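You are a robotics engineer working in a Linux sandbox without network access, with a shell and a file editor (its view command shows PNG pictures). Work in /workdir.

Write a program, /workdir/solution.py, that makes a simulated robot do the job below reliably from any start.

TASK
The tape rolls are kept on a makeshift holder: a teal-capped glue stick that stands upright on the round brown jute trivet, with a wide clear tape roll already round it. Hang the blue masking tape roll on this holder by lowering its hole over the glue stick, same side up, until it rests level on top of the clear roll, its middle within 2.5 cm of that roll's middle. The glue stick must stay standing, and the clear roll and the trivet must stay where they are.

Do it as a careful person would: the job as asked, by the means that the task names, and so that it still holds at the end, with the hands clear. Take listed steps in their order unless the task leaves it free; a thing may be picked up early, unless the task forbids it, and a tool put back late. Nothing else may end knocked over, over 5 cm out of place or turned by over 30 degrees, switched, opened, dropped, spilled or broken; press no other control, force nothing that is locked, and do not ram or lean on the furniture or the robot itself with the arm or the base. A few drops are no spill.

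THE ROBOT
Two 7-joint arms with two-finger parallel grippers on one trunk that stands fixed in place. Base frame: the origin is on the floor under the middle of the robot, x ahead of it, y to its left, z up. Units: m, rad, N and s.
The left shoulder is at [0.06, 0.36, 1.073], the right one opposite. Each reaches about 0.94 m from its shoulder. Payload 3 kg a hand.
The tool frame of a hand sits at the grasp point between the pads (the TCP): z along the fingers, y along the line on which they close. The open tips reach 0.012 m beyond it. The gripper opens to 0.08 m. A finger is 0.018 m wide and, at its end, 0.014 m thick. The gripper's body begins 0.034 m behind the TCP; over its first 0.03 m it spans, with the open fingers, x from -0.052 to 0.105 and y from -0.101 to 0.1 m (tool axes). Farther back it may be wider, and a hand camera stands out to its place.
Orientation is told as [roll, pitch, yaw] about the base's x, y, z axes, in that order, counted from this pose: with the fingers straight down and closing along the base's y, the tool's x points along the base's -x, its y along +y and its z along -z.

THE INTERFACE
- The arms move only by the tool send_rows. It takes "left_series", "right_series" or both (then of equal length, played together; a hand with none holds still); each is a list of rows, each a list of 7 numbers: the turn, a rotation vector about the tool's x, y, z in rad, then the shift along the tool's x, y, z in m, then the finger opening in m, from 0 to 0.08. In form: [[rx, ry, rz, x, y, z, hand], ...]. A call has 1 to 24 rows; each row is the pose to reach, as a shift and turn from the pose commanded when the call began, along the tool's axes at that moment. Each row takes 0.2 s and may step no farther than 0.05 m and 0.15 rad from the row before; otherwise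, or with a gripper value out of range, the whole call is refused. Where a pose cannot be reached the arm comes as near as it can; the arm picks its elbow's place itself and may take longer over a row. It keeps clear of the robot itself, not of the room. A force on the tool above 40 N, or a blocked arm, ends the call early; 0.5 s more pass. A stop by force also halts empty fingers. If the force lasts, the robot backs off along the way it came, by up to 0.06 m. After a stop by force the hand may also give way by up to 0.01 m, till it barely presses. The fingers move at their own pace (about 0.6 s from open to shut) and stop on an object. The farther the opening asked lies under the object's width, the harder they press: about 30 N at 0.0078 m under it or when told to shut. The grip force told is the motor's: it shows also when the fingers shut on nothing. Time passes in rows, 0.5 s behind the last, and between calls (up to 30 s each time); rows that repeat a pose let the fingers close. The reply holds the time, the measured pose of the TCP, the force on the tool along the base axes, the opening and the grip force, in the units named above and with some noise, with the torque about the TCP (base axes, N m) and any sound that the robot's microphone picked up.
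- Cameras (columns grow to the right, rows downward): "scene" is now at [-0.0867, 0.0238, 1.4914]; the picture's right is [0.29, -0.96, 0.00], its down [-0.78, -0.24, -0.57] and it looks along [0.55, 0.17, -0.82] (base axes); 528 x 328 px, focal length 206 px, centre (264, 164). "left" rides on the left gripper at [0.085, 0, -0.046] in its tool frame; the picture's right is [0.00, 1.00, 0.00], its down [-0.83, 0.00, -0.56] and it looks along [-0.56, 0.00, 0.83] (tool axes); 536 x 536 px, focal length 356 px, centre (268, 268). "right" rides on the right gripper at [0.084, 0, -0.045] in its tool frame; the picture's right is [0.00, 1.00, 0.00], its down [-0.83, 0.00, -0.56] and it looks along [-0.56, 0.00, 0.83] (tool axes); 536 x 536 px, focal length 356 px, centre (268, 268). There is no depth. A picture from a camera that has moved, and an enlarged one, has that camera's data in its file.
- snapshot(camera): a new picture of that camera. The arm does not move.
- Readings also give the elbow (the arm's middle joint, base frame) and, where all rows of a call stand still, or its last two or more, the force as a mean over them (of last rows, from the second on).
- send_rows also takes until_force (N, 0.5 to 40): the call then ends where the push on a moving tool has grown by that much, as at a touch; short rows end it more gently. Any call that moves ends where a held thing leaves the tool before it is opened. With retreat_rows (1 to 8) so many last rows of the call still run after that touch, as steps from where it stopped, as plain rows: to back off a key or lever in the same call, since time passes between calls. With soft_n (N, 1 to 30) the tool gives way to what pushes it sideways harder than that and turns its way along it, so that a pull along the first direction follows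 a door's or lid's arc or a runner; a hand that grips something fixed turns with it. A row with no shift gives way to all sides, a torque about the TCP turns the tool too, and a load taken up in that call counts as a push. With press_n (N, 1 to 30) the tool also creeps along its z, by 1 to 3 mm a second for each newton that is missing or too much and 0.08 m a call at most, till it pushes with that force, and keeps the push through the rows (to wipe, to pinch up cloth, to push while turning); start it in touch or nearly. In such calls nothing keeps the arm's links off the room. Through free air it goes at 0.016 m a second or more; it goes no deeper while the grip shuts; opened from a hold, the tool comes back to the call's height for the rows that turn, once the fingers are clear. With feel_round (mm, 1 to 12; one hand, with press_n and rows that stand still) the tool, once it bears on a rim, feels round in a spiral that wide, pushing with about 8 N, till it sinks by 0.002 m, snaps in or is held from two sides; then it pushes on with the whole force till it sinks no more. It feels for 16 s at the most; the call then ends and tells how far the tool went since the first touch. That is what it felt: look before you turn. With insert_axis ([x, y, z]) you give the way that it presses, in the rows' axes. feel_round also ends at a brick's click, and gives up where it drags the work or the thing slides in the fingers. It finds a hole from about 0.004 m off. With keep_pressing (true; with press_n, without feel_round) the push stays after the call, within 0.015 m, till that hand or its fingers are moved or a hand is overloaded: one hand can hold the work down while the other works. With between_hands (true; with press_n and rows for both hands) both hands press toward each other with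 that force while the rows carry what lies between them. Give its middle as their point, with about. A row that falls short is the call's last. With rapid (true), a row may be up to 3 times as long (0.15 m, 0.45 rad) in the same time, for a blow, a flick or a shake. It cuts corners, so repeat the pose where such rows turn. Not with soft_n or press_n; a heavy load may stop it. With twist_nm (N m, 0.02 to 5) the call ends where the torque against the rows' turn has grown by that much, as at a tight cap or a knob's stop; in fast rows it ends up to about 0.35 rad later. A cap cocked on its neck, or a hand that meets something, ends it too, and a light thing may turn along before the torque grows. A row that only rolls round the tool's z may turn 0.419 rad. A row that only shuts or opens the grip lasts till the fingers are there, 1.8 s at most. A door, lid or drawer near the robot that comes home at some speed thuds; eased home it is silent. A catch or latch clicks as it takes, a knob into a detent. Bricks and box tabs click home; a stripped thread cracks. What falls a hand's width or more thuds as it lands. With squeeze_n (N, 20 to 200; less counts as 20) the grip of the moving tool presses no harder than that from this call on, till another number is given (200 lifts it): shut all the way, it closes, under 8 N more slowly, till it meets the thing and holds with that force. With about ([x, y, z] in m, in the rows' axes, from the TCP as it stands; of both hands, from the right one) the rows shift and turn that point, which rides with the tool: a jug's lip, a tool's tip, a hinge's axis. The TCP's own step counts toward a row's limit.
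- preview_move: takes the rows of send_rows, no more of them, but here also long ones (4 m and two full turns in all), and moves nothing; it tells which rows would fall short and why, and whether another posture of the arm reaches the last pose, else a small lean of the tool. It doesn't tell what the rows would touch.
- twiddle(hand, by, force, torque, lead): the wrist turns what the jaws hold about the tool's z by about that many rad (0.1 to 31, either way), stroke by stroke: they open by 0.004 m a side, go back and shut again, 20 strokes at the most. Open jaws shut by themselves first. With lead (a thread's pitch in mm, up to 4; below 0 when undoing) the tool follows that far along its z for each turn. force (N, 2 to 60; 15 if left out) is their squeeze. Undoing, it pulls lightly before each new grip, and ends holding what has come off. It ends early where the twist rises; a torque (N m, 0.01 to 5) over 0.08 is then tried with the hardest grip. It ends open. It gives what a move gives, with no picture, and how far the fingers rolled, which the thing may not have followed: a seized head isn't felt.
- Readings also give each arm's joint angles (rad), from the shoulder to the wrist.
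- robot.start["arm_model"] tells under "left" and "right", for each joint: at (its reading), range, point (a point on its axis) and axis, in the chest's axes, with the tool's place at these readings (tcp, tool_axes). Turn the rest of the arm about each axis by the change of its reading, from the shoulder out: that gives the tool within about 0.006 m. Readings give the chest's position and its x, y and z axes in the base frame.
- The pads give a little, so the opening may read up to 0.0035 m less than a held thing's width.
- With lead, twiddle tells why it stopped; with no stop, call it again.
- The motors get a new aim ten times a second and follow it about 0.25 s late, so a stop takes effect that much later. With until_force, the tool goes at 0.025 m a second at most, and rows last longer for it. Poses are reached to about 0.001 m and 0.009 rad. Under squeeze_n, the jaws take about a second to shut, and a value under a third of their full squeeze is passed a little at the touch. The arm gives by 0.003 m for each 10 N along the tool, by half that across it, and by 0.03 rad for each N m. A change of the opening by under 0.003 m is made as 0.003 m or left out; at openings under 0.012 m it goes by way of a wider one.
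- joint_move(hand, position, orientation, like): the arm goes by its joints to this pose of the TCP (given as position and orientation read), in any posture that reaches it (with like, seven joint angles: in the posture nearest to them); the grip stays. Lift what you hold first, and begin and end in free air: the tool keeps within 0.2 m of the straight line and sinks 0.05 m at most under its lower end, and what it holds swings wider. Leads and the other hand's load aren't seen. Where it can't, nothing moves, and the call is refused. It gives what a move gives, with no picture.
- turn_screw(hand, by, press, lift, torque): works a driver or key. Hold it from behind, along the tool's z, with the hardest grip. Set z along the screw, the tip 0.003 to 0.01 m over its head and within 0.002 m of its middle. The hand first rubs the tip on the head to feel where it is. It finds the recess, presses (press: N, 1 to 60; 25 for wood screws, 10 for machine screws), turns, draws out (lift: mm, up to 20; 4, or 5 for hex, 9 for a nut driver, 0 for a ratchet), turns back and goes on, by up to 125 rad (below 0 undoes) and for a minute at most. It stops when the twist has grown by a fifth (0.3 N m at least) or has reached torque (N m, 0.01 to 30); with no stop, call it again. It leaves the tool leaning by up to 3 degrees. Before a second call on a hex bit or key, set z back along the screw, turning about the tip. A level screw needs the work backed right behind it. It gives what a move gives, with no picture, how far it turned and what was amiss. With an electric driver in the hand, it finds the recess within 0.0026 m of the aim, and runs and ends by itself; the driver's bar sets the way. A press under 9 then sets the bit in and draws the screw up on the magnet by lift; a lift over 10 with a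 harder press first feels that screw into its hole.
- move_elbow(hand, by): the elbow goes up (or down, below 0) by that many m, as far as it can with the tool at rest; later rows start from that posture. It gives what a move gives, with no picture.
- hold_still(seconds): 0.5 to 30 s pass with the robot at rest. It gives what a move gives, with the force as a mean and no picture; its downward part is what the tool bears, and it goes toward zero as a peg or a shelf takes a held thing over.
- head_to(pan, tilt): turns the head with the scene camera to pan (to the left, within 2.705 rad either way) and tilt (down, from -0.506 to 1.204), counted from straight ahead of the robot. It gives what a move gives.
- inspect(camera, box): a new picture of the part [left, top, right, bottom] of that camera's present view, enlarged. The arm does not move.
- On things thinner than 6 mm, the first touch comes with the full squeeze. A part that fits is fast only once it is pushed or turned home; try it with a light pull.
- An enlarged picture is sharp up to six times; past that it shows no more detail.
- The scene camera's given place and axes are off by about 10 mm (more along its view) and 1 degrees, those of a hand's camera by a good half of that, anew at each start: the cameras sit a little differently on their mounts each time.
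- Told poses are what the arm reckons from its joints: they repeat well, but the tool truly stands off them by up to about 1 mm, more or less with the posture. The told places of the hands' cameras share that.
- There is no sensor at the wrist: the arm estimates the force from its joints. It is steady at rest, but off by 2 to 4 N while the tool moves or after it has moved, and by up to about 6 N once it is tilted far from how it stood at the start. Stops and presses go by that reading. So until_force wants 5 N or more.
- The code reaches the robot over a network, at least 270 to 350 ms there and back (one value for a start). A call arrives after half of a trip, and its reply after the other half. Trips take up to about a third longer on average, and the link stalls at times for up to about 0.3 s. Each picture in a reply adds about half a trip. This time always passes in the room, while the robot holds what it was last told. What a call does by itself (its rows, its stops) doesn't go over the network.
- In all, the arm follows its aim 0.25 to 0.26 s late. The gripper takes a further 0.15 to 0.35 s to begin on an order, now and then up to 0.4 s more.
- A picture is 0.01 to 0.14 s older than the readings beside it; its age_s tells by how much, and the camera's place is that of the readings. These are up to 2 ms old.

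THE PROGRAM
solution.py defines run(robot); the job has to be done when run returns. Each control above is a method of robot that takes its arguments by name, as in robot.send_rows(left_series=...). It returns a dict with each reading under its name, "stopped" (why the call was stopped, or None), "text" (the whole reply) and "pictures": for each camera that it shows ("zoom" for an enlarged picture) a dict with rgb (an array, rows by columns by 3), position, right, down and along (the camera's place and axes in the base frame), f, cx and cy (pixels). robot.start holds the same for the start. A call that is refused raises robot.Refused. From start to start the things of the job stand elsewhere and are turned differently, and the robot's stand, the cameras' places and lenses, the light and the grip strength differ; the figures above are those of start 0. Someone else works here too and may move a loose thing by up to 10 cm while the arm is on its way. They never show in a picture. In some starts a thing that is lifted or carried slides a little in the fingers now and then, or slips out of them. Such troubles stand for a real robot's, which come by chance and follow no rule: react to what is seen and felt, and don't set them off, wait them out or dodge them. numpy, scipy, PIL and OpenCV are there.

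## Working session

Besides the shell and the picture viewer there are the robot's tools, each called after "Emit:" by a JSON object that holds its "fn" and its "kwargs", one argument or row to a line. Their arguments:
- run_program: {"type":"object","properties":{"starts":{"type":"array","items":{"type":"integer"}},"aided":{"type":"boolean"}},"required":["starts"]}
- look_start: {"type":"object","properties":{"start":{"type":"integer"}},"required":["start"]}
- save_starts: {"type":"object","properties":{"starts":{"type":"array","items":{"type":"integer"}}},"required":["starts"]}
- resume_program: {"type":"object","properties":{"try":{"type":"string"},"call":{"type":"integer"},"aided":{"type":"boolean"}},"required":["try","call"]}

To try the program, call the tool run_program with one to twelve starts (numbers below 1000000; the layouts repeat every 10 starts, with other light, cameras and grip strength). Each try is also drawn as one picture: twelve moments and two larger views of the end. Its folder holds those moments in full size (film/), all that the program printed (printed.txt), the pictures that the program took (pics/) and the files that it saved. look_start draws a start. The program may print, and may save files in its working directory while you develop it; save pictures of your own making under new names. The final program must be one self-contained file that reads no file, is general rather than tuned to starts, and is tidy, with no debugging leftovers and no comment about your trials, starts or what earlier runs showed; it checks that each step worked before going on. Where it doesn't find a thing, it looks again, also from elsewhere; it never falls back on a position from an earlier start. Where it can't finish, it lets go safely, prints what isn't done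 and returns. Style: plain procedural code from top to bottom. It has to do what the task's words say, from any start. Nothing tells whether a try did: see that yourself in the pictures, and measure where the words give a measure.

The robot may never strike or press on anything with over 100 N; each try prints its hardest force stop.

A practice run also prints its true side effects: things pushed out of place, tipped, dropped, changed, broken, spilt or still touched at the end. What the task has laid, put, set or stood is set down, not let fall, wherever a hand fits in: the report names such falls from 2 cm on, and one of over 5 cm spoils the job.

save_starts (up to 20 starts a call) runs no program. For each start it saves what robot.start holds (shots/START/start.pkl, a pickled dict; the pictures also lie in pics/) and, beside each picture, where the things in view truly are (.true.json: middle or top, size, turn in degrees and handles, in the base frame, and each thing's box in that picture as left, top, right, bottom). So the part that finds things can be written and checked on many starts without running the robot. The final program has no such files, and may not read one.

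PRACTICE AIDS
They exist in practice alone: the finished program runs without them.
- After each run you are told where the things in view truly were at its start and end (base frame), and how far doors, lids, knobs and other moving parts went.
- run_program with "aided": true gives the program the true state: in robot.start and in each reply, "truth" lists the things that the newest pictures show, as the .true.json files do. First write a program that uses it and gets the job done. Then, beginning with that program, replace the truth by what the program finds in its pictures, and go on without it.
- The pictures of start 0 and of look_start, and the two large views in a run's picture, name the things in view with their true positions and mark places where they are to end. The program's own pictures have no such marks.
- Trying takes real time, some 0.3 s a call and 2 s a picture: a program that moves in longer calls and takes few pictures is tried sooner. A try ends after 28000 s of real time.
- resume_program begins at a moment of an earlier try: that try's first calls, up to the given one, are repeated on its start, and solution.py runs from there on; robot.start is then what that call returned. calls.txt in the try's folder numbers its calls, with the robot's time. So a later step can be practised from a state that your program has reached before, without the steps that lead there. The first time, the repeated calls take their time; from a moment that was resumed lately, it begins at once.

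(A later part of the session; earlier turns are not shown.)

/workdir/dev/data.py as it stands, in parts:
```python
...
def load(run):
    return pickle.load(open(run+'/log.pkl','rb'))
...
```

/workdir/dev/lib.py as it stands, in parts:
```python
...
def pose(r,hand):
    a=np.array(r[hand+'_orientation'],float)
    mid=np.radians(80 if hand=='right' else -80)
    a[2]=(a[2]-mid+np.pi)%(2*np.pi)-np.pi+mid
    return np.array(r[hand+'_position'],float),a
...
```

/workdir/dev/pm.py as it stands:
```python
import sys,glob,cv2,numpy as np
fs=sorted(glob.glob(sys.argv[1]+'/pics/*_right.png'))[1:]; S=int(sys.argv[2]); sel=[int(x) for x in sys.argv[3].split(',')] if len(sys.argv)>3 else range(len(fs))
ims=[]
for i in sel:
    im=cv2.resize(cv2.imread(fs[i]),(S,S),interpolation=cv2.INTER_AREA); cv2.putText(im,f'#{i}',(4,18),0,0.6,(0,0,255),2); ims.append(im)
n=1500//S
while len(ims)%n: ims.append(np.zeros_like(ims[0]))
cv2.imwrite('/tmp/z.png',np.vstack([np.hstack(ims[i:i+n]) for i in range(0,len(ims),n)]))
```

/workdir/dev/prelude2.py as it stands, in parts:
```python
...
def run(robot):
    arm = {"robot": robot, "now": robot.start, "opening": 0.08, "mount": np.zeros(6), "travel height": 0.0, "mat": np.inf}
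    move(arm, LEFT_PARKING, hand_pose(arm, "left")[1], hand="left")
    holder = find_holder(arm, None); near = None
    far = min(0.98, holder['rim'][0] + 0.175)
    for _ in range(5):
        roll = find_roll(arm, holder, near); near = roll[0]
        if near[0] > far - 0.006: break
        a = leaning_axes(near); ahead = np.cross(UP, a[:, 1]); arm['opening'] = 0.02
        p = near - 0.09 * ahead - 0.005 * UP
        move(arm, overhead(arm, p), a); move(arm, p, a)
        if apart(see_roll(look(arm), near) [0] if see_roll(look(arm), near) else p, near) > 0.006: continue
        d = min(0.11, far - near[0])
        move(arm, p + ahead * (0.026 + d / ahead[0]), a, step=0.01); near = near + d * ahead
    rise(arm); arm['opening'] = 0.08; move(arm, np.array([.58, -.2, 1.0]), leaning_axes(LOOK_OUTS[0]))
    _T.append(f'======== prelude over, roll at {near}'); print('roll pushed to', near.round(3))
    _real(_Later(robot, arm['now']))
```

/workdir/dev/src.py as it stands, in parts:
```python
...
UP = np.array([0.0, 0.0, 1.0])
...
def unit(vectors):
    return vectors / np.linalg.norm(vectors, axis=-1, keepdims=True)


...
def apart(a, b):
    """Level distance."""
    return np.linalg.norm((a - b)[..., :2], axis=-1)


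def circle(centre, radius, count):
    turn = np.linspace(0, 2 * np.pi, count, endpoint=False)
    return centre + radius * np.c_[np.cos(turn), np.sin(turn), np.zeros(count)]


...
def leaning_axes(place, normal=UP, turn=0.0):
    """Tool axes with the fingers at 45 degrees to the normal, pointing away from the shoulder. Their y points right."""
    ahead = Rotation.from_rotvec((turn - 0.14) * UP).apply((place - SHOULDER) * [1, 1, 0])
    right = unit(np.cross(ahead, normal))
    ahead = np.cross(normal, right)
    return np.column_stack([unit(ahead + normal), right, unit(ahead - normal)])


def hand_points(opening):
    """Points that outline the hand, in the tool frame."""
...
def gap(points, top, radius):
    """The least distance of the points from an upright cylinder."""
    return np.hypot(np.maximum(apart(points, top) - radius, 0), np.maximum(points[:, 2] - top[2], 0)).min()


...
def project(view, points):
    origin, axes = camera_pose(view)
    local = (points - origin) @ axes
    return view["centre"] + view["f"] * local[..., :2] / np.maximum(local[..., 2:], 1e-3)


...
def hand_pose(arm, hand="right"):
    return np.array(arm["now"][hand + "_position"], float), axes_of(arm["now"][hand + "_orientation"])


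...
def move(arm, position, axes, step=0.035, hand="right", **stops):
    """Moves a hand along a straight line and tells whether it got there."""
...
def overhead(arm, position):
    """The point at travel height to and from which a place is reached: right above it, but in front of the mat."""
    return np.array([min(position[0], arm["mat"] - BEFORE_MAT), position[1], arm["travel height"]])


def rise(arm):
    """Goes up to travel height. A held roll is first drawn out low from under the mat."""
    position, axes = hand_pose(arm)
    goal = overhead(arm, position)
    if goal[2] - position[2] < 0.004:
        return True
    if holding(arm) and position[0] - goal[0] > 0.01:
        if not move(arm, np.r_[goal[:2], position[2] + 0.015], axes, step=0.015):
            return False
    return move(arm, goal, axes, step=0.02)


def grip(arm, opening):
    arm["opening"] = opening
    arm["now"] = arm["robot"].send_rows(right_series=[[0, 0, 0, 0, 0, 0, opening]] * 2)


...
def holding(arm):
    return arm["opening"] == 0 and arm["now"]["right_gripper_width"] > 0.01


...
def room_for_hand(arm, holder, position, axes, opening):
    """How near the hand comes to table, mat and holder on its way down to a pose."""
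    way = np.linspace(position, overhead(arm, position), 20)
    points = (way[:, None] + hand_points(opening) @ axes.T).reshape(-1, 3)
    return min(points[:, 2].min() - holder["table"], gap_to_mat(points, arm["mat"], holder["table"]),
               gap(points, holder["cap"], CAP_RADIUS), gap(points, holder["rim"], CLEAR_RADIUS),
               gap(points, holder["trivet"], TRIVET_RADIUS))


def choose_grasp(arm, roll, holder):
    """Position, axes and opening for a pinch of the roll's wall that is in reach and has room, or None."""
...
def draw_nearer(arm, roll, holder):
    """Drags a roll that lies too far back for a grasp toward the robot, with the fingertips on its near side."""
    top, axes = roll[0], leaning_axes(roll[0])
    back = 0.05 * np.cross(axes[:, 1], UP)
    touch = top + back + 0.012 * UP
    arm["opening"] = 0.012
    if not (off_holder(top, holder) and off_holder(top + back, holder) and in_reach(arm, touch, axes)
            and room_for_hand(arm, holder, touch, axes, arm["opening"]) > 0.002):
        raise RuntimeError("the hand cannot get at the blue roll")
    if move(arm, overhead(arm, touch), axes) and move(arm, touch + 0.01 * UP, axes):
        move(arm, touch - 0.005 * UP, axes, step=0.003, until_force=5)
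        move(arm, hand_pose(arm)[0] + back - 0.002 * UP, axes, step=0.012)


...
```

```bash
cd /workdir; sed -n '/=====/,$p' runs/009_start11/trace.txt | cut -c1-220 | head -130
```

```text
======== prelude over, roll at [ 0.98608973 -0.13947369  0.78436458]
move -> True goal [0.48, 0.42, 1.08] t=34.9 at [0.5803, -0.2007, 0.9981] w=0.08 F=[0.4, -0.1, 0.4] 
move -> True goal [0.64, -0.06, 1.02] t=36.9 at [0.6389, -0.0597, 1.0193] w=0.08 F=[-0.4, -1.0, -0.7] 
look ->  #7
see_holder -> {cap=[0.8328, 0.0515, 0.8576] rim=[0.8341, 0.0523, 0.8066] trivet=[0.8343, 0.0522, 0.7566] table=0.7536}
move -> True goal [0.7175, -0.0118, 0.9276] t=39.2 at [0.7181, -0.0114, 0.9284] w=0.08 F=[-1.4, 1.0, 0.6] 
look ->  #8
see_mount -> [-0.0004, 0.0018, -0.0095, 0.0, 0.0, 0.0076]
see_holder -> {cap=[0.8297, 0.0497, 0.8658] rim=[0.8307, 0.0503, 0.8148] trivet=[0.8315, 0.0507, 0.7648] table=0.7618}
move -> True goal [0.64, -0.06, 1.02] t=42.1 at [0.64, -0.06, 1.0204] w=0.08 F=[0.5, 0.9, -0.5] 
look ->  #9
see_roll -> ([0.9868, -0.1387, 0.7865] [-0.0048, -0.0046, 1.0])
move -> True goal [0.9086, -0.1611, 0.9165] t=45.5 at [0.9077, -0.1608, 0.9155] w=0.08 F=[-0.7, 0.6, -0.1] 
look ->  #10
see_mat -> 0.9877
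see_roll -> ([0.9855, -0.1393, 0.7858] [-0.001, -0.0004, 1.0])
hangs_well -> False
in_reach -> False
in_reach -> False
in_reach -> False
in_reach -> False
in_reach -> False
in_reach -> False
choose_grasp -> None
in_reach -> True
move -> True goal [0.8877, -0.144, 0.9118] t=51.7 at [0.8881, -0.144, 0.9131] w=0.012 F=[0.5, -0.7, 0.2] 
move -> True goal [0.9357, -0.144, 0.8078] t=53.6 at [0.9357, -0.1434, 0.8072] w=0.012 F=[-0.3, 1.2, 0.3] 
move -> False goal [0.9357, -0.144, 0.7928] t=55.6 at [0.9331, -0.138, 0.8001] w=0.012 F=[-1.3, -0.9, 6.1] stopped in row 4 (right hand): the force on the tool changed by as much as was asked; the commanded pose now lies
move -> True goal [0.8833, -0.1427, 0.7981] t=57.5 at [0.8858, -0.1477, 0.7975] w=0.012 F=[1.9, 0.5, 0.6] 
draw_nearer -> None
move -> True goal [0.8858, -0.1477, 0.9118] t=59.5 at [0.8866, -0.1491, 0.9118] w=0.012 F=[-0.3, 0.4, -0.5] 
move -> True goal [0.7143, -0.0135, 0.9358] t=62.5 at [0.7148, -0.0141, 0.9371] w=0.012 F=[0.2, 0.7, -0.2] 
look ->  #11
cap_in_place -> True[0.8296, 0.05, 0.8658]
move -> True goal [0.9073, -0.1617, 0.9158] t=65.3 at [0.9069, -0.1624, 0.9143] w=0.012 F=[-0.2, 1.2, 0.4] 
look ->  #12
see_mat -> 0.9877
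see_roll -> ([0.9807, -0.1333, 0.786] [-0.0067, -0.0031, 1.0])
hangs_well -> False
in_reach -> False
in_reach -> False
in_reach -> False
in_reach -> False
in_reach -> False
in_reach -> False
choose_grasp -> None
in_reach -> True
move -> True goal [0.8877, -0.1384, 0.9118] t=71.3 at [0.8876, -0.1367, 0.9116] w=0.012 F=[-0.1, 1.3, 0.9] 
move -> True goal [0.931, -0.1384, 0.808] t=73.8 at [0.9309, -0.1384, 0.8085] w=0.012 F=[0.5, -0.1, 0.2] 
move -> False goal [0.931, -0.1384, 0.793] t=75.8 at [0.9312, -0.1377, 0.8003] w=0.012 F=[0.2, 0.3, 1.0] stopped in row 6 (right hand): the force on the tool changed by as much as was asked; the commanded pose now lies o
move -> True goal [0.8815, -0.1428, 0.7983] t=77.6 at [0.8815, -0.1434, 0.7976] w=0.012 F=[1.3, 0.9, 0.9] 
draw_nearer -> None
move -> True goal [0.8815, -0.1434, 0.9118] t=79.7 at [0.8811, -0.1428, 0.9117] w=0.012 F=[0.0, 0.5, 0.3] 
move -> True goal [0.7143, -0.0133, 0.9358] t=82.7 at [0.7152, -0.0136, 0.9365] w=0.012 F=[0.1, 0.0, 0.3] 
look ->  #13
cap_in_place -> True[0.8297, 0.0498, 0.8658]
move -> True goal [0.9026, -0.1564, 0.916] t=86.4 at [0.9024, -0.1554, 0.9147] w=0.012 F=[0.9, -0.3, 0.2] 
look ->  #14
see_mat -> 0.9880
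see_roll -> ([0.9804, -0.1334, 0.7858] [0.0012, -0.0023, 1.0])
hangs_well -> False
in_reach -> False
in_reach -> False
in_reach -> False
in_reach -> False
in_reach -> False
in_reach -> False
choose_grasp -> None
in_reach -> True
move -> True goal [0.888, -0.1385, 0.9118] t=92.0 at [0.8876, -0.1401, 0.9119] w=0.012 F=[-0.4, 0.5, 0.5] 
move -> True goal [0.9306, -0.1385, 0.8078] t=94.4 at [0.9312, -0.1369, 0.8096] w=0.012 F=[0.0, 0.1, 0.1] 
move -> False goal [0.9306, -0.1385, 0.7928] t=96.4 at [0.9309, -0.1376, 0.8003] w=0.012 F=[1.0, 0.8, 1.6] stopped in row 6 (right hand): the force on the tool changed by as much as was asked; the commanded pose now lies
move -> True goal [0.8812, -0.1427, 0.7983] t=98.2 at [0.8806, -0.1423, 0.8] w=0.012 F=[2.3, 1.6, 3.9] 
draw_nearer -> None
move -> True goal [0.8806, -0.1423, 0.9118] t=100.2 at [0.8808, -0.143, 0.9097] w=0.012 F=[0.6, 0.5, -0.8] 
move -> True goal [0.7144, -0.0135, 0.9358] t=102.5 at [0.715, -0.0142, 0.9359] w=0.012 F=[1.5, 0.6, 0.2] 
look ->  #15
cap_in_place -> True[0.8298, 0.0497, 0.8658]
move -> True goal [0.9023, -0.1564, 0.9158] t=106.0 at [0.9026, -0.1549, 0.9148] w=0.012 F=[0.3, 0.8, -0.3] 
look ->  #16
see_mat -> 0.9879
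see_roll -> ([0.9366, -0.1377, 0.7856] [-0.0114, -0.0018, 0.9999])
move -> True goal [0.8587, -0.1612, 0.9156] t=108.6 at [0.8584, -0.1616, 0.9146] w=0.012 F=[1.1, 1.3, 0.3] 
look ->  #17
see_mat -> 0.9880
see_roll -> ([0.9367, -0.1377, 0.7859] [-0.0052, -0.003, 1.0])
hangs_well -> False
in_reach -> True
choose_grasp -> ([0.9397, -0.1847, 0.7809]  0.0400)
move -> True goal [0.888, -0.1847, 0.9118] t=111.4 at [0.8885, -0.1855, 0.9119] w=0.04 F=[0.0, 1.1, -0.1] 
move -> True goal [0.9216, -0.1847, 0.8267] t=113.0 at [0.9215, -0.185, 0.8275] w=0.04 F=[1.1, 1.6, 0.6] 
look ->  #18
see_roll -> ([0.9358, -0.1381, 0.7854] [-0.01, -0.0037, 0.9999])
move -> True goal [0.9397, -0.1847, 0.7809] t=116.5 at [0.9393, -0.1836, 0.7808] w=0.04 F=[-0.3, -0.2, 0.2] 
grip -> None goal 0.0000 t=118.2 at [0.9392, -0.1836, 0.7807] w=0.0192 F=[-0.3, -0.2, 0.3] 
move -> True goal [0.888, -0.1836, 0.7957] t=120.1 at [0.889, -0.1839, 0.796] w=0.0164 F=[0.2, 0.4, 1.0] 
move -> True goal [0.888, -0.1836, 0.9118] t=122.4 at [0.8884, -0.184, 0.9116] w=0.0164 F=[0.0, -0.2, -1.0] 
look ->  #19
see_roll -> ([0.8869, -0.1363, 0.9004] [-0.006, 0.0072, 1.0])
see_held -> ([0.8869, -0.1363, 0.9004] [-0.006, 0.0072, 1.0])([-0.0052, -0.0476, 0.0105] [0.706, -0.0057, -0.7082])
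pick_up -> True
choose_seat -> [0.8307, 0.0413, 0.8398]
move -> True goal [0.8431, -0.0049, 0.9276] t=125.5 at [0.8429, -0.0043, 0.9266] w=0.0164 F=[-0.8, 0.0, -0.7] 
look ->  #20
see_roll -> ([0.8306, 0.0414, 0.9153] [-0.0122, -0.0042, 0.9999])
see_held -> ([0.8306, 0.0414, 0.9153] [-0.0122, -0.0042, 0.9999])([-0.0055, -0.0472, 0.0106] [0.6991, -0.0015, -0.7151])
cap_in_place -> True[0.8311, 0.0487, 0.8658]
choose_seat -> [0.83, 0.0413, 0.8398]
line_up -> [0.83, 0.0413, 0.8398]
choose_seat -> [0.83, 0.0413, 0.8398]
move -> True goal [0.8424, -0.0044, 0.8651] t=127.7 at [0.8423, -0.004, 0.866] w=0.0164 F=[0.4, 0.1, -0.5] 
look ->  #21
see_roll -> ([0.8302, 0.0412, 0.8546] [0.0079, -0.0007, 1.0])
see_held -> ([0.8302, 0.0412, 0.8546] [0.0079, -0.0007, 1.0])([-0.0055, -0.0466, 0.0108] [0.7013, -0.0017, -0.7129])
choose_seat -> [0.83, 0.0413, 0.8398]
line_up -> [0.83, 0.0413, 0.8398]
move -> False goal [0.8421, -0.0039, 0.8453] t=130.8 at [0.8418, -0.004, 0.8491] w=0.0162 F=[-0.1, 0.9, 1.0] stopped in row 7 (right hand): the force on the tool changed by as much as was asked; the commanded pose now li
look ->  #22
see_roll -> ([0.8301, 0.0417, 0.8384] [-0.0055, -0.0112, 0.9999])
see_held -> ([0.8301, 0.0417, 0.8384] [-0.0055, -0.0112, 0.9999])([-0.0047, -0.0469, 0.0106] [0.6948, 0.0066, -0.7192])
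hangs_well -> True
grip -> None goal 0.0242 t=133.0 at [0.8416, -0.0039, 0.8492] w=0.0242 F=[0.0, -0.2, 0.6] 
put_on_holder -> True
move -> True goal [0.8416, -0.0039, 0.9118] t=135.5 at [0.8417, -0.0032, 0.9116] w=0.0242 F=[0.8, -0.6, -0.4] 
move -> True goal [0.7157, -0.0143, 0.9358] t=137.2 at [0.7156, -0.0154, 0.9356] w=0.0242 F=[1.0, -0.5, 0.5] 
look ->  #23
cap_in_place -> True[0.8297, 0.0502, 0.8658]
move -> True goal [0.7607, 0.0088, 0.9698] t=139.1 at [0.7607, 0.0108, 0.9695] w=0.0242 F=[-0.7, -0.5, -0.1] 
look ->  #24
see_mat -> 0.9910
```

View /workdir/runs/009_start3/film.png

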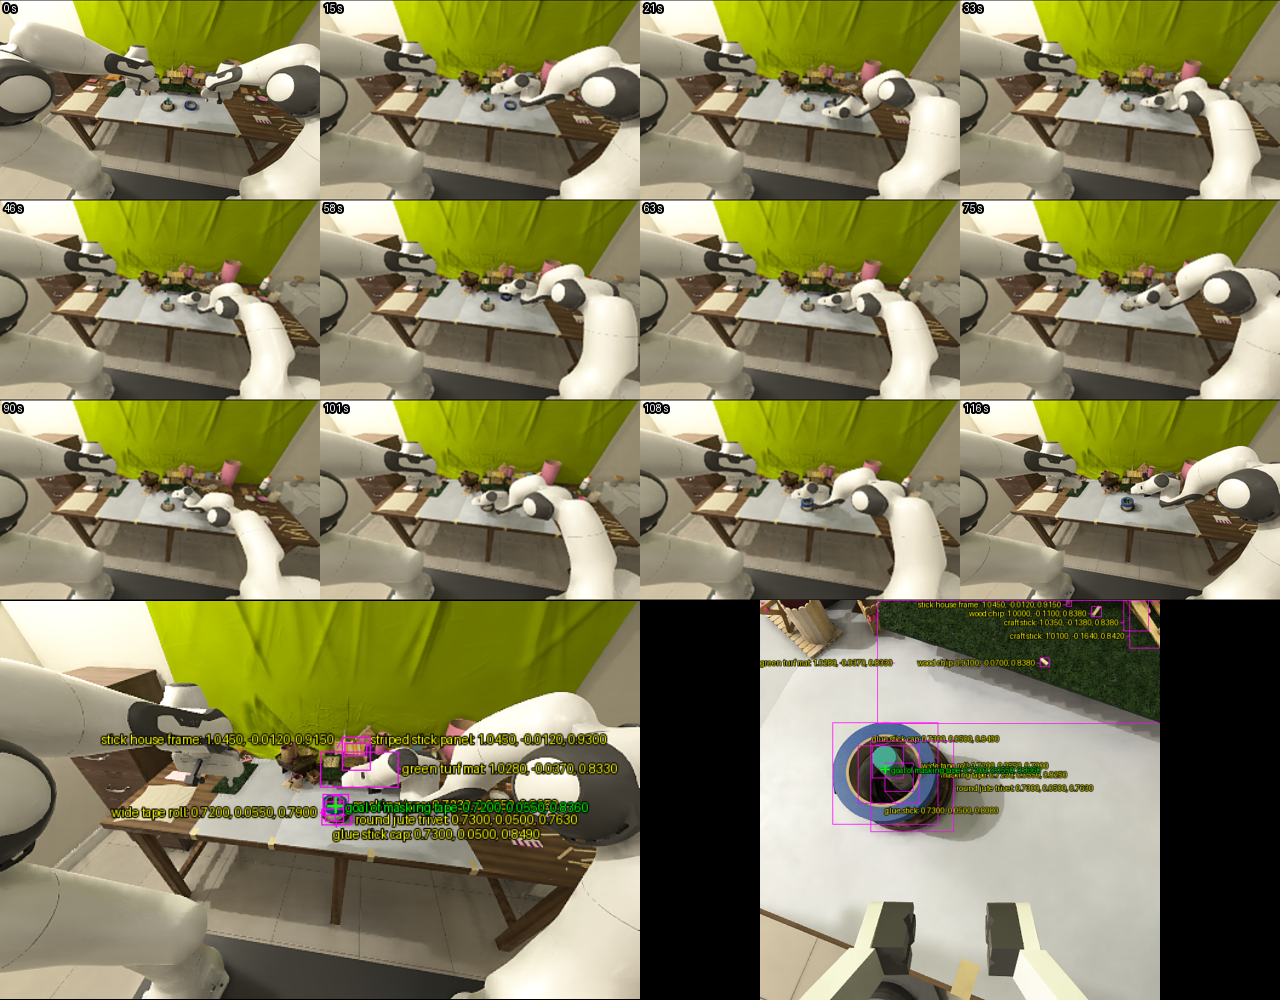

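```bash
cd /workdir; cat runs/009_start3/printed.txt; python3 dev/pm.py runs/009_start3 480 19,24,25,26,27,28
```

```text
roll pushed to [ 0.904 -0.12   0.785]
Done: the blue roll rests level on the clear roll, round the standing glue stick.
```

View /tmp/z.png

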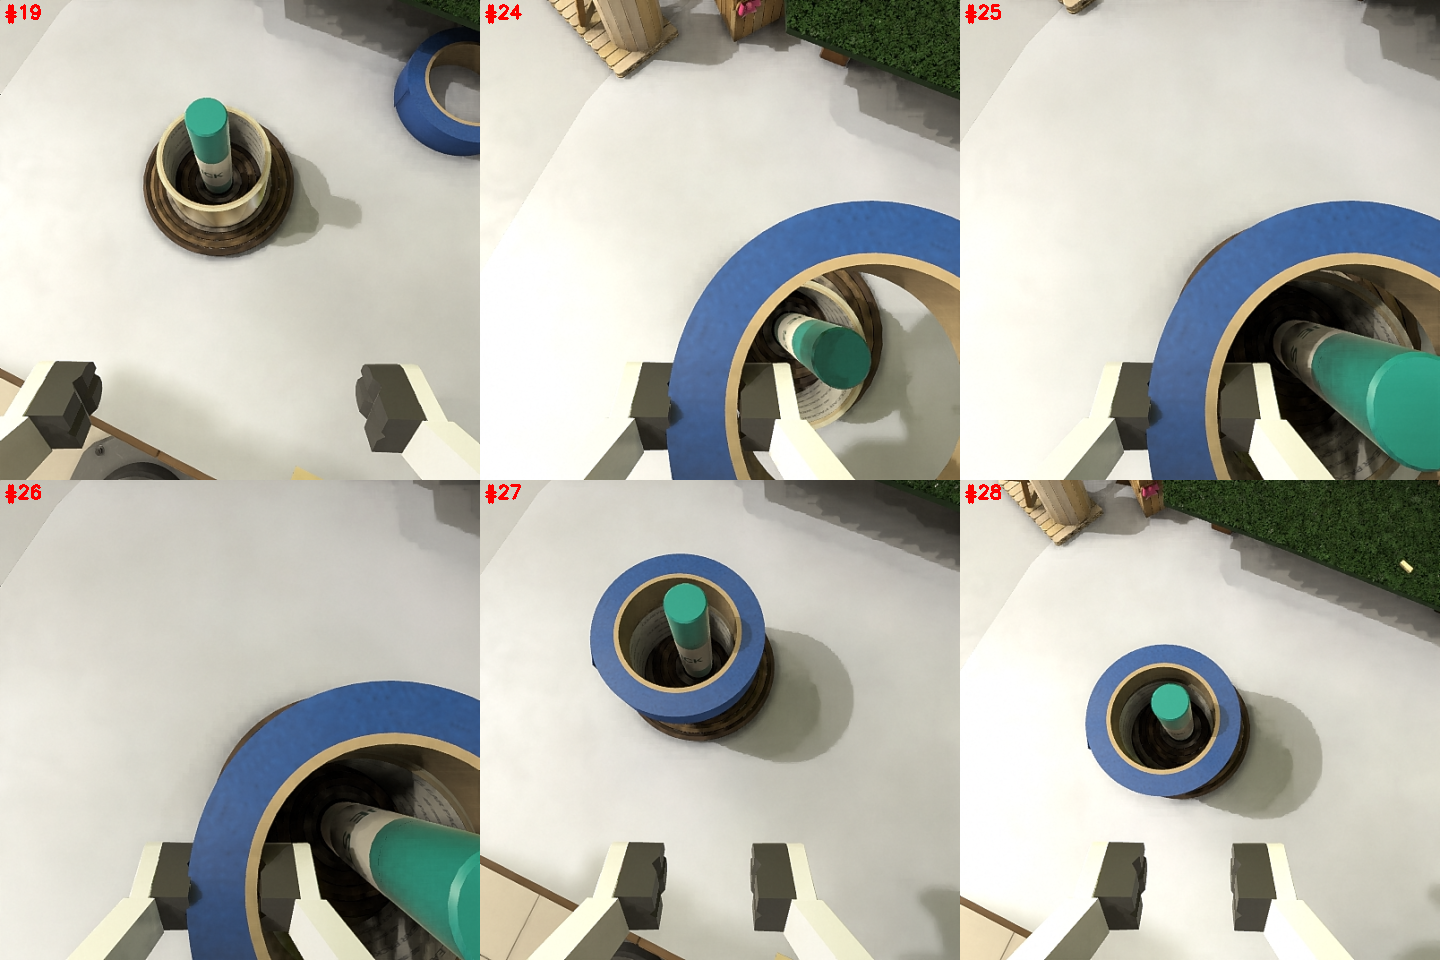

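```bash
cd /workdir; cat > /tmp/ov.py <<'E'
import sys,pickle,numpy as np,cv2
sys.path.insert(0,'dev')
import src as S
V=pickle.load(open('runs/009_start3/views.pkl','rb'))
ims=[]
for i in (20,21,23,24,25,26):
    v=V[i]; v['rgb']=v['rgb'].astype(np.float32)
    im=np.clip(v['rgb'],0,255).astype(np.uint8).copy()
    im=cv2.resize(im,None,fx=1.2,fy=1.2)
    for c,col in (((0.7295,0.0499,0.8126),(255,0,0)),((0.720,0.055,0.8126),(0,255,0))):
        for r in (S.CLEAR_BORE,):
            for p in S.project(v,S.circle(np.array(c),r,60)):
                cv2.circle(im,tuple(((p+.5)*1.2).astype(int)),1,col,-1)
    cv2.putText(im,f'#{i}',(5,20),0,.6,(255,0,0),2)
    ims.append(im)
cv2.imwrite('/tmp/z.png',np.vstack([np.hstack(ims[:3]),np.hstack(ims[3:])])[...,::-1])
E
python3 /tmp/ov.py
```

```text
(no output)
```

View /tmp/z.png

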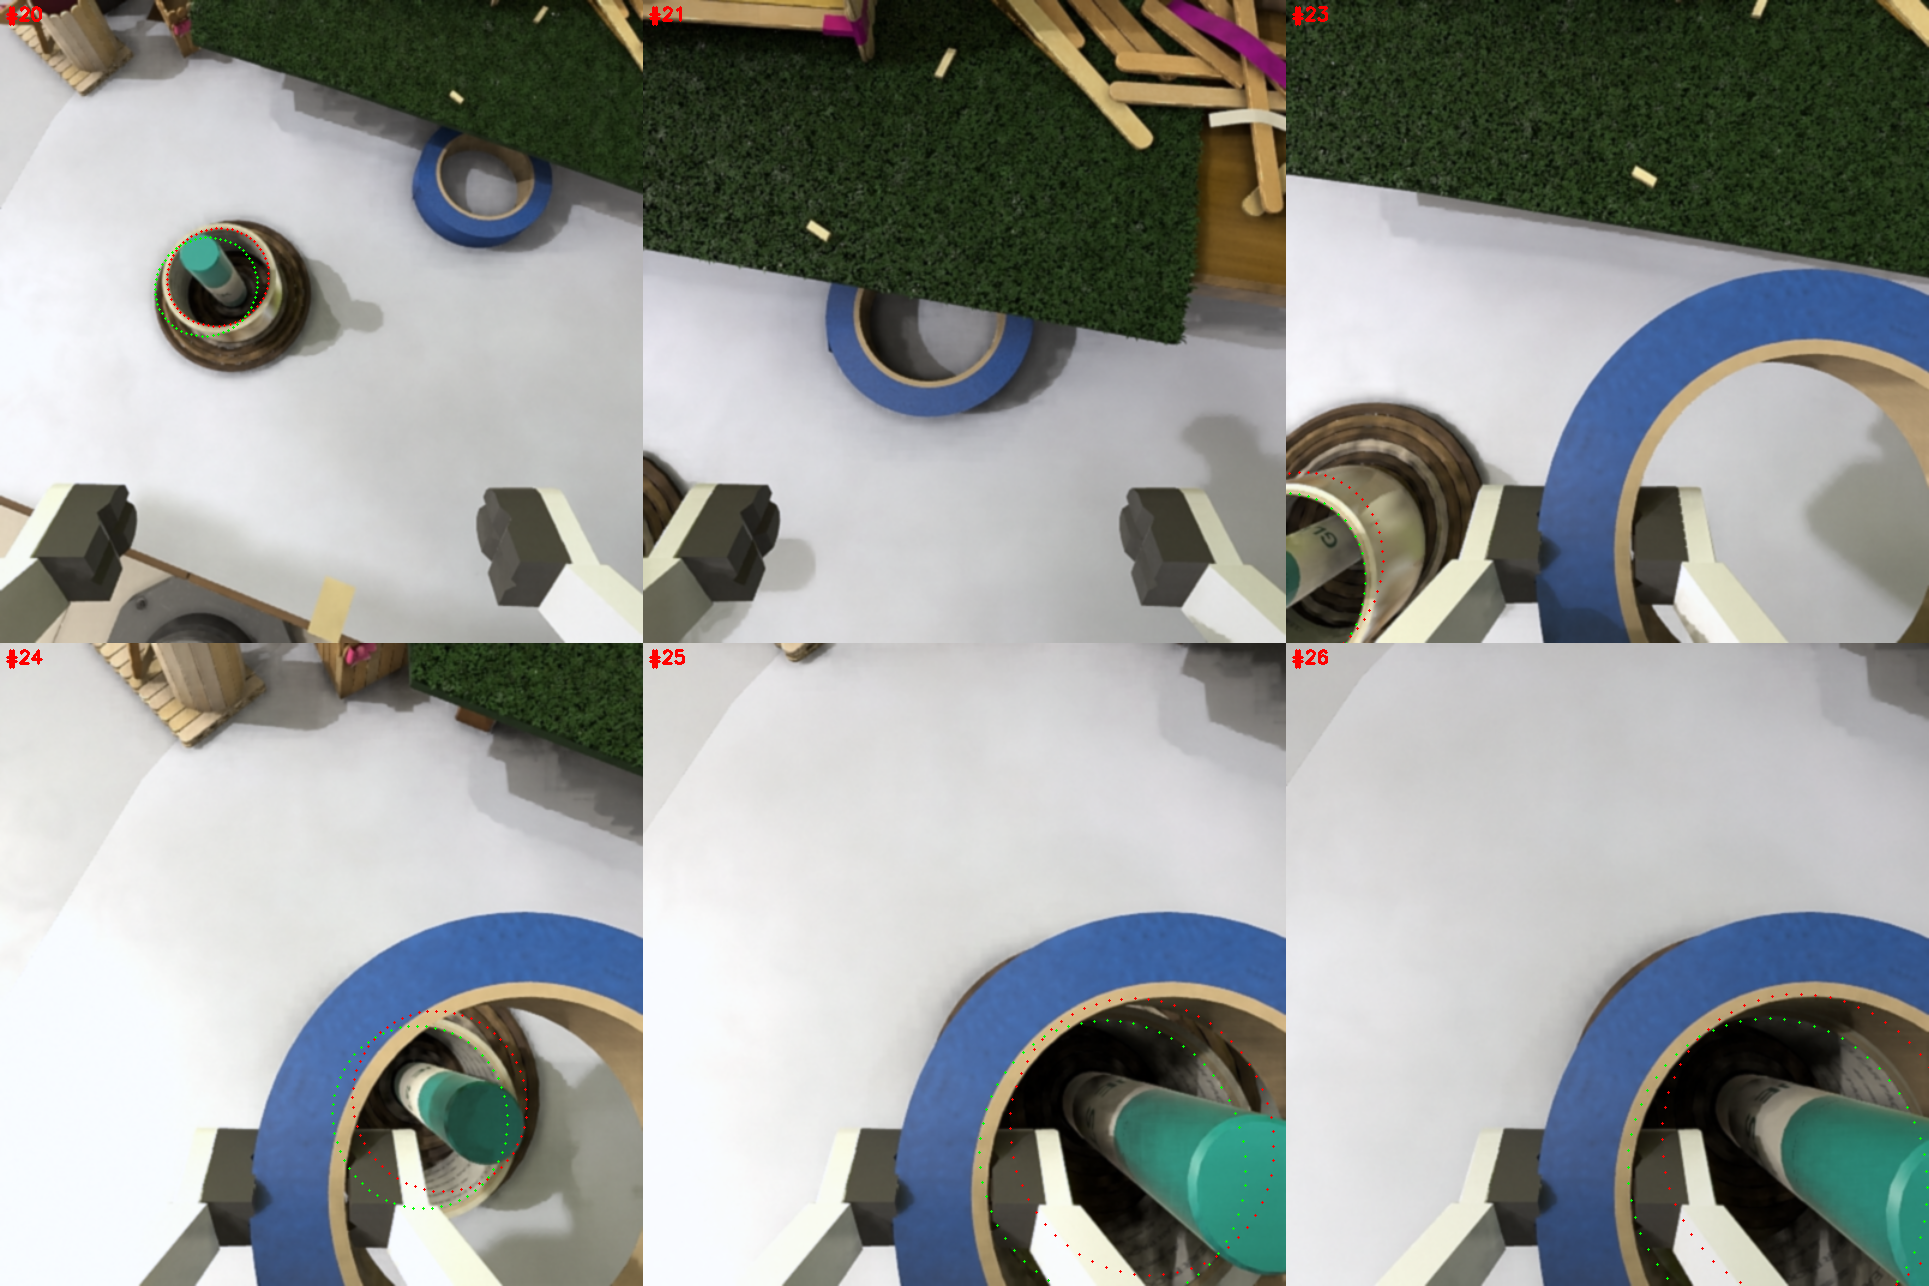

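```bash
cd /workdir; cp dev/src.py dev/src_v2.py
python3 - <<'E'
import sys,numpy as np
sys.path.insert(0,'dev')
import src as S
top=np.array([0.8938,-0.1171,0.7835]); n=S.unit(np.array([0.0303,-0.0078,0.9995]))
ax=S.leaning_axes(top,n,0.0)
for p in np.linspace([0.8846,-0.0717,0.779],[0.7874,-0.0717,0.794],6):
    pts=p+S.hand_points(0.018)@ax.T
    print(p.round(3),'gap to clear roll',round(S.gap(pts,np.array([0.7295,0.0499,0.8126]),S.CLEAR_RADIUS),4),'cap',round(S.gap(pts,np.array([0.7287,0.0499,0.8636]),S.CAP_RADIUS),4))
E
python3 - <<'E'
p='/workdir/dev/src.py'; s=open(p).read()
old=s[s.index('def rise(arm):'):s.index('def grip(arm, opening):')]
new='''def drawn_out(arm, position):
    """The point low over the table to which a roll under the mat is drawn before it is lifted."""
    return np.r_[overhead(arm, position)[:2], position[2] + 0.015]


def rise(arm):
    """Goes up to travel height, with a held roll not before it is out from under the mat."""
    position, axes = hand_pose(arm)
    goal = overhead(arm, position)
    if goal[2] - position[2] < 0.004:
        return True
    if holding(arm) and apart(position, goal) > 0.01 and not move(arm, drawn_out(arm, position), axes, step=0.015):
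        return False
    return move(arm, goal, axes, step=0.02)


'''
s=s.replace(old,new)
s=s.replace('''    """How near the hand comes to table, mat and holder on its way down to a pose."""
    way = np.linspace(position, overhead(arm, position), 20)
''','''    """How near the hand comes to table, mat and holder on its way down to a pose and back up."""
    corners = [overhead(arm, position), position, drawn_out(arm, position), overhead(arm, position)]
    way = np.linspace(corners[:-1], corners[1:], 20).reshape(-1, 3)
''')
s=s.replace('''        move(arm, hand_pose(arm)[0] + back - 0.002 * UP, axes, step=0.012)
''','''        pressing = hand_pose(arm)[0] - 0.003 * UP
        move(arm, pressing, axes)
        move(arm, pressing + back, axes, step=0.012)
''')
open(p,'w').write(s)
E
diff dev/src_v2.py dev/src.py
cat > /tmp/cov.py <<'E'
import sys,numpy as np,time
sys.path.insert(0,'/workdir/dev')
import src as S
from multiprocessing import Pool
S.in_reach=lambda *a:True
def one(a):
    hx,rx,ry=a
    h=np.array([hx,0.05,0.76]); holder={'cap':h+S.STICK_TOP*S.UP,'rim':h+S.CLEAR_TOP*S.UP,'trivet':h+S.TRIVET_EDGE*S.UP,'table':0.76}
    arm={'mat':hx+0.1565,'travel height':0.91}
    top=h+[rx,ry,0.025]
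    if np.hypot(rx,ry)<0.122: return '  -  '
    g=S.choose_grasp(arm,(top,S.UP),holder)
    if g is None: return 'NONE '
    p,ax,o=g
    side='R' if (p-top)@ax[:,1]>0 else 'L'
    a0=S.leaning_axes(top); turn=np.arctan2(np.cross(a0[:,1],ax[:,1])[2],a0[:,1]@ax[:,1])
    return (side if o>0.03 else side.lower())+'%+.1f'%turn
if __name__=='__main__':
  for hx in (0.73,0.83):
    ys=np.arange(-0.10,-0.35,-0.02)
    print(hx,' '.join('%5.2f'%y for y in ys))
    with Pool(8) as P:
      for rx in (0.16,0.15,0.14,0.12,0.10,0.08,0.04,0,-0.04,-0.08,-0.12,-0.2):
        print('%5.2f'%rx,' '.join(P.map(one,[(hx,rx,y) for y in ys])))
E
time python3 /tmp/cov.py
```

```text
[ 0.885 -0.072  0.779] gap to clear roll 0.0273 cap 0.0414
[ 0.865 -0.072  0.782] gap to clear roll 0.0158 cap 0.0291
[ 0.846 -0.072  0.785] gap to clear roll 0.0049 cap 0.0235
[ 0.826 -0.072  0.788] gap to clear roll 0.0 cap 0.0205
[ 0.807 -0.072  0.791] gap to clear roll 0.0 cap 0.0175
[ 0.787 -0.072  0.794] gap to clear roll 0.0 cap 0.0147
360a361,365
> def drawn_out(arm, position):
>     """The point low over the table to which a roll under the mat is drawn before it is lifted."""
>     return np.r_[overhead(arm, position)[:2], position[2] + 0.015]
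> 
> 
362c367
<     """Goes up to travel height. A held roll is first drawn out low from under the mat."""
---
>     """Goes up to travel height, with a held roll not before it is out from under the mat."""
367,369c372,373
<     if holding(arm) and position[0] - goal[0] > 0.01:
<         if not move(arm, np.r_[goal[:2], position[2] + 0.015], axes, step=0.015):
<             return False
---
>     if holding(arm) and apart(position, goal) > 0.01 and not move(arm, drawn_out(arm, position), axes, step=0.015):
>         return False
471,472c475,477
<     """How near the hand comes to table, mat and holder on its way down to a pose."""
<     way = np.linspace(position, overhead(arm, position), 20)
---
>     """How near the hand comes to table, mat and holder on its way down to a pose and back up."""
>     corners = [overhead(arm, position), position, drawn_out(arm, position), overhead(arm, position)]
>     way = np.linspace(corners[:-1], corners[1:], 20).reshape(-1, 3)
502c507,509
<         move(arm, hand_pose(arm)[0] + back - 0.002 * UP, axes, step=0.012)
---
>         pressing = hand_pose(arm)[0] - 0.003 * UP
>         move(arm, pressing, axes)
>         move(arm, pressing + back, axes, step=0.012)
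0.73 -0.10 -0.12 -0.14 -0.16 -0.18 -0.20 -0.22 -0.24 -0.26 -0.28 -0.30 -0.32 -0.34
 0.16 NONE  R-0.4 R-0.4 r-0.4 r-0.4 L+0.0 R+0.0 R+0.0 R+0.0 R+0.0 R+0.0 R+0.0 R+0.0
 0.15 NONE  R-0.4 R-0.4 R+0.0 R+0.0 R+0.0 R+0.0 R+0.0 R+0.0 R+0.0 R+0.0 R+0.0 R+0.0
 0.14 R+0.0 R+0.0 R+0.0 R+0.0 R+0.0 R+0.0 R+0.0 R+0.0 R+0.0 R+0.0 R+0.0 R+0.0 R+0.0
 0.12 R+0.0 R+0.0 R+0.0 R+0.0 R+0.0 R+0.0 R+0.0 R+0.0 R+0.0 R+0.0 R+0.0 R+0.0 R+0.0
 0.10 R+0.0 R+0.0 R+0.0 R+0.0 R+0.0 R+0.0 R+0.0 R+0.0 R+0.0 R+0.0 R+0.0 R+0.0 R+0.0
 0.08 R+0.0 R+0.0 R+0.0 R+0.0 R+0.0 R+0.0 R+0.0 R+0.0 R+0.0 R+0.0 R+0.0 R+0.0 R+0.0
 0.04   -   R+0.0 R+0.0 R+0.0 R+0.0 R+0.0 R+0.0 R+0.0 R+0.0 R+0.0 R+0.0 R+0.0 R+0.0
 0.00   -     -   R+0.0 R+0.0 R+0.0 R+0.0 R+0.0 R+0.0 R+0.0 R+0.0 R+0.0 R+0.0 R+0.0
-0.04   -   R+0.0 R+0.0 R+0.0 R+0.0 R+0.0 R+0.0 R+0.0 R+0.0 R+0.0 R+0.0 R+0.0 R+0.0
-0.08 R+0.0 R+0.0 R+0.0 R+0.0 R+0.0 R+0.0 R+0.0 R+0.0 R+0.0 R+0.0 R+0.0 R+0.0 R+0.0
-0.12 R+0.0 R+0.0 R+0.0 R+0.0 R+0.0 R+0.0 R+0.0 R+0.0 R+0.0 R+0.0 R+0.0 R+0.0 R+0.0
-0.20 R+0.0 R+0.0 R+0.0 R+0.0 R+0.0 R+0.0 R+0.0 R+0.0 R+0.0 R+0.0 R+0.0 R+0.0 R+0.0
0.83 -0.10 -0.12 -0.14 -0.16 -0.18 -0.20 -0.22 -0.24 -0.26 -0.28 -0.30 -0.32 -0.34
 0.16 NONE  R-0.4 r-0.4 r+0.0 r+0.0 R+0.0 R+0.0 R+0.0 R+0.0 R+0.0 R+0.0 R+0.0 R+0.0
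 0.15 r+0.0 R-0.4 R+0.0 R+0.0 R+0.0 R+0.0 R+0.0 R+0.0 R+0.0 R+0.0 R+0.0 R+0.0 R+0.0
 0.14 R+0.0 R+0.0 R+0.0 R+0.0 R+0.0 R+0.0 R+0.0 R+0.0 R+0.0 R+0.0 R+0.0 R+0.0 R+0.0
 0.12 R+0.0 R+0.0 R+0.0 R+0.0 R+0.0 R+0.0 R+0.0 R+0.0 R+0.0 R+0.0 R+0.0 R+0.0 R+0.0
 0.10 R+0.0 R+0.0 R+0.0 R+0.0 R+0.0 R+0.0 R+0.0 R+0.0 R+0.0 R+0.0 R+0.0 R+0.0 R+0.0
 0.08 R+0.0 R+0.0 R+0.0 R+0.0 R+0.0 R+0.0 R+0.0 R+0.0 R+0.0 R+0.0 R+0.0 R+0.0 R+0.0
 0.04   -   R+0.0 R+0.0 R+0.0 R+0.0 R+0.0 R+0.0 R+0.0 R+0.0 R+0.0 R+0.0 R+0.0 R+0.0
 0.00   -     -   R+0.0 R+0.0 R+0.0 R+0.0 R+0.0 R+0.0 R+0.0 R+0.0 R+0.0 R+0.0 R+0.0
-0.04   -   R+0.0 R+0.0 R+0.0 R+0.0 R+0.0 R+0.0 R+0.0 R+0.0 R+0.0 R+0.0 R+0.0 R+0.0
-0.08 R+0.0 R+0.0 R+0.0 R+0.0 R+0.0 R+0.0 R+0.0 R+0.0 R+0.0 R+0.0 R+0.0 R+0.0 R+0.0
-0.12 R+0.0 R+0.0 R+0.0 R+0.0 R+0.0 R+0.0 R+0.0 R+0.0 R+0.0 R+0.0 R+0.0 R+0.0 R+0.0
-0.20 R+0.0 R+0.0 R+0.0 R+0.0 R+0.0 R+0.0 R+0.0 R+0.0 R+0.0 R+0.0 R+0.0 R+0.0 R+0.0
real	0m51.166s
user	1m18.744s
sys	0m12.822s
```

```bash
cd /workdir; python3 - <<'E'
p='/workdir/dev/src.py'; s=open(p).read()
s=s.replace('''        pressing = hand_pose(arm)[0] - 0.003 * UP
        move(arm, pressing, axes)
        move(arm, pressing + back, axes, step=0.012)
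''','''        move(arm, hand_pose(arm)[0] - 0.004 * UP, axes)
        move(arm, hand_pose(arm)[0] + back, axes, step=0.012)
''')
open(p,'w').write(s)
E
sed -i "s/far = min(0.98, holder\['rim'\]\[0\] + 0.175)/far = min(0.98, holder['rim'][0] + 0.157)/" dev/prelude2.py; grep far dev/prelude2.py | head -2
cat dev/src.py dev/trace.py dev/prelude2.py > solution.py; python3 -c "import ast;ast.parse(open('solution.py').read())"
```

```text
# ---- practice prelude: pushes the roll far back first
    far = min(0.98, holder['rim'][0] + 0.157)
```

Emit:
{"fn": "run_program", "kwargs": {
  "starts": [1,11,3],
  "aided": true
}}

```text
start 1: the program ran to its end; ended at 110 s after 69 calls; force stops 0; side effects: none; picture: runs/010_start1/film.png
truly, at the start (base frame, m): masking tape middle [0.882, -0.151, 0.772], turned 151.0 degrees; wide tape roll middle [0.83, 0.05, 0.79], turned -90.0 degrees; glue stick cap middle [0.83, 0.05, 0.849], turned -90.0 degrees; glue stick middle [0.83, 0.05, 0.808], turned -90.0 degrees; round jute trivet middle [0.83, 0.05, 0.763], turned -90.0 degrees; pen stand with a star middle [1.009, 0.292, 0.802], turned -114.0 degrees
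truly, at the end (base frame, m): masking tape middle [0.829, 0.041, 0.825], turned 169.0 degrees; wide tape roll middle [0.83, 0.05, 0.79], turned -90.0 degrees; glue stick cap middle [0.83, 0.05, 0.849], turned -90.0 degrees; glue stick middle [0.83, 0.05, 0.808], turned -90.0 degrees; round jute trivet middle [0.83, 0.05, 0.763], turned -90.0 degrees
roll pushed to [ 0.982 -0.142  0.785]
Done: the blue roll rests level on the clear roll, round the standing glue stick.

start 11: the program ran to its end; ended at 126 s after 85 calls; force stops 0; side effects: none; picture: runs/010_start11/film.png
truly, at the start (base frame, m): masking tape middle [0.882, -0.151, 0.772], turned 151.0 degrees; wide tape roll middle [0.83, 0.05, 0.79], turned -90.0 degrees; glue stick cap middle [0.83, 0.05, 0.849], turned -90.0 degrees; glue stick middle [0.83, 0.05, 0.808], turned -90.0 degrees; round jute trivet middle [0.83, 0.05, 0.763], turned -90.0 degrees
truly, at the end (base frame, m): masking tape middle [0.83, 0.042, 0.825], turned 163.0 degrees; wide tape roll middle [0.83, 0.05, 0.79], turned -90.0 degrees; glue stick cap middle [0.83, 0.05, 0.849], turned -90.0 degrees; glue stick middle [0.83, 0.05, 0.808], turned -90.0 degrees; round jute trivet middle [0.83, 0.05, 0.763], turned -90.0 degrees
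roll pushed to [ 0.984 -0.14   0.786]
Done: the blue roll rests level on the clear roll, round the standing glue stick.

start 3: the program ran to its end; ended at 77 s after 50 calls; force stops 0; side effects: none; picture: runs/010_start3/film.png
truly, at the start (base frame, m): masking tape middle [0.769, -0.158, 0.772], turned -131.0 degrees; wide tape roll middle [0.73, 0.05, 0.79], turned -90.0 degrees; white tape liner middle [0.935, -0.343, 0.832], its own corners [[0.941, -0.319, 0.831], [0.899, -0.392, 0.829], [0.918, -0.377, 0.831], [0.977, -0.305, 0.838]], 100% lying open; glue stick cap middle [0.73, 0.05, 0.849], turned -90.0 degrees; white tape liner middle [0.971, -0.31, 0.835], its own corners [[0.941, -0.272, 0.835], [0.991, -0.351, 0.83], [1.0, -0.346, 0.834], [0.964, -0.285, 0.84]], 100% lying open; glue stick middle [0.73, 0.05, 0.808], turned -90.0 degrees; white tape liner middle [0.987, -0.268, 0.839], its own corners [[0.986, -0.234, 0.838], [0.97, -0.296, 0.837], [0.992, -0.279, 0.838], [0.992, -0.232, 0.838]], 100% lying open; white tape liner middle [0.988, -0.344, 0.831], its own corners [[0.984, -0.336, 0.831], [0.966, -0.362, 0.831], [1.015, -0.342, 0.832], [1.016, -0.332, 0.83]], 100% lying open; craft stick middle [0.995, -0.291, 0.831], turned -40.0 degrees; bead middle [0.987, -0.387, 0.835], turned -140.0 degrees; craft stick middle [1.002, -0.241, 0.838], turned -81.0 degrees; craft stick middle [1.005, -0.252, 0.84], turned -168.0 degrees; bead box lid middle [1.006, -0.381, 0.857], turned to -0.0 degrees (shut 0.0, open 150.0); round jute trivet middle [0.73, 0.05, 0.763], turned -90.0 degrees; bead middle [1.01, -0.354, 0.835], turned -140.0 degrees; clear bead box middle [1.006, -0.381, 0.842], turned -140.0 degrees
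truly, at the end (base frame, m): masking tape middle [0.728, 0.041, 0.825], turned -109.0 degrees; wide tape roll middle [0.73, 0.05, 0.79], turned -90.0 degrees; glue stick cap middle [0.73, 0.05, 0.849], turned -90.0 degrees; glue stick middle [0.73, 0.05, 0.808], turned -90.0 degrees; round jute trivet middle [0.73, 0.05, 0.763], turned -90.0 degrees; wood chip middle [0.91, -0.07, 0.838], turned -115.0 degrees; wood chip middle [1.0, -0.11, 0.838], turned -15.0 degrees; green turf mat middle [1.028, -0.037, 0.833], turned -90.0 degrees; striped stick panel middle [1.045, -0.012, 0.93], turned -86.0 degrees; craft stick middle [1.01, -0.164, 0.842], turned -132.0 degrees; stick house frame middle [1.045, -0.012, 0.915], turned -86.0 degrees; craft stick middle [1.035, -0.138, 0.838], turned -131.0 degrees; craft stick middle [1.002, -0.241, 0.838], turned -81.0 degrees
truly, parts that move: bead box lid turns from 0 (shut) to 150 (open) degrees: -0 at the start, -0 to -0 on the way, -0 at the end
roll pushed to [ 0.883 -0.143  0.784]
Done: the blue roll rests level on the clear roll, round the standing glue stick.
```

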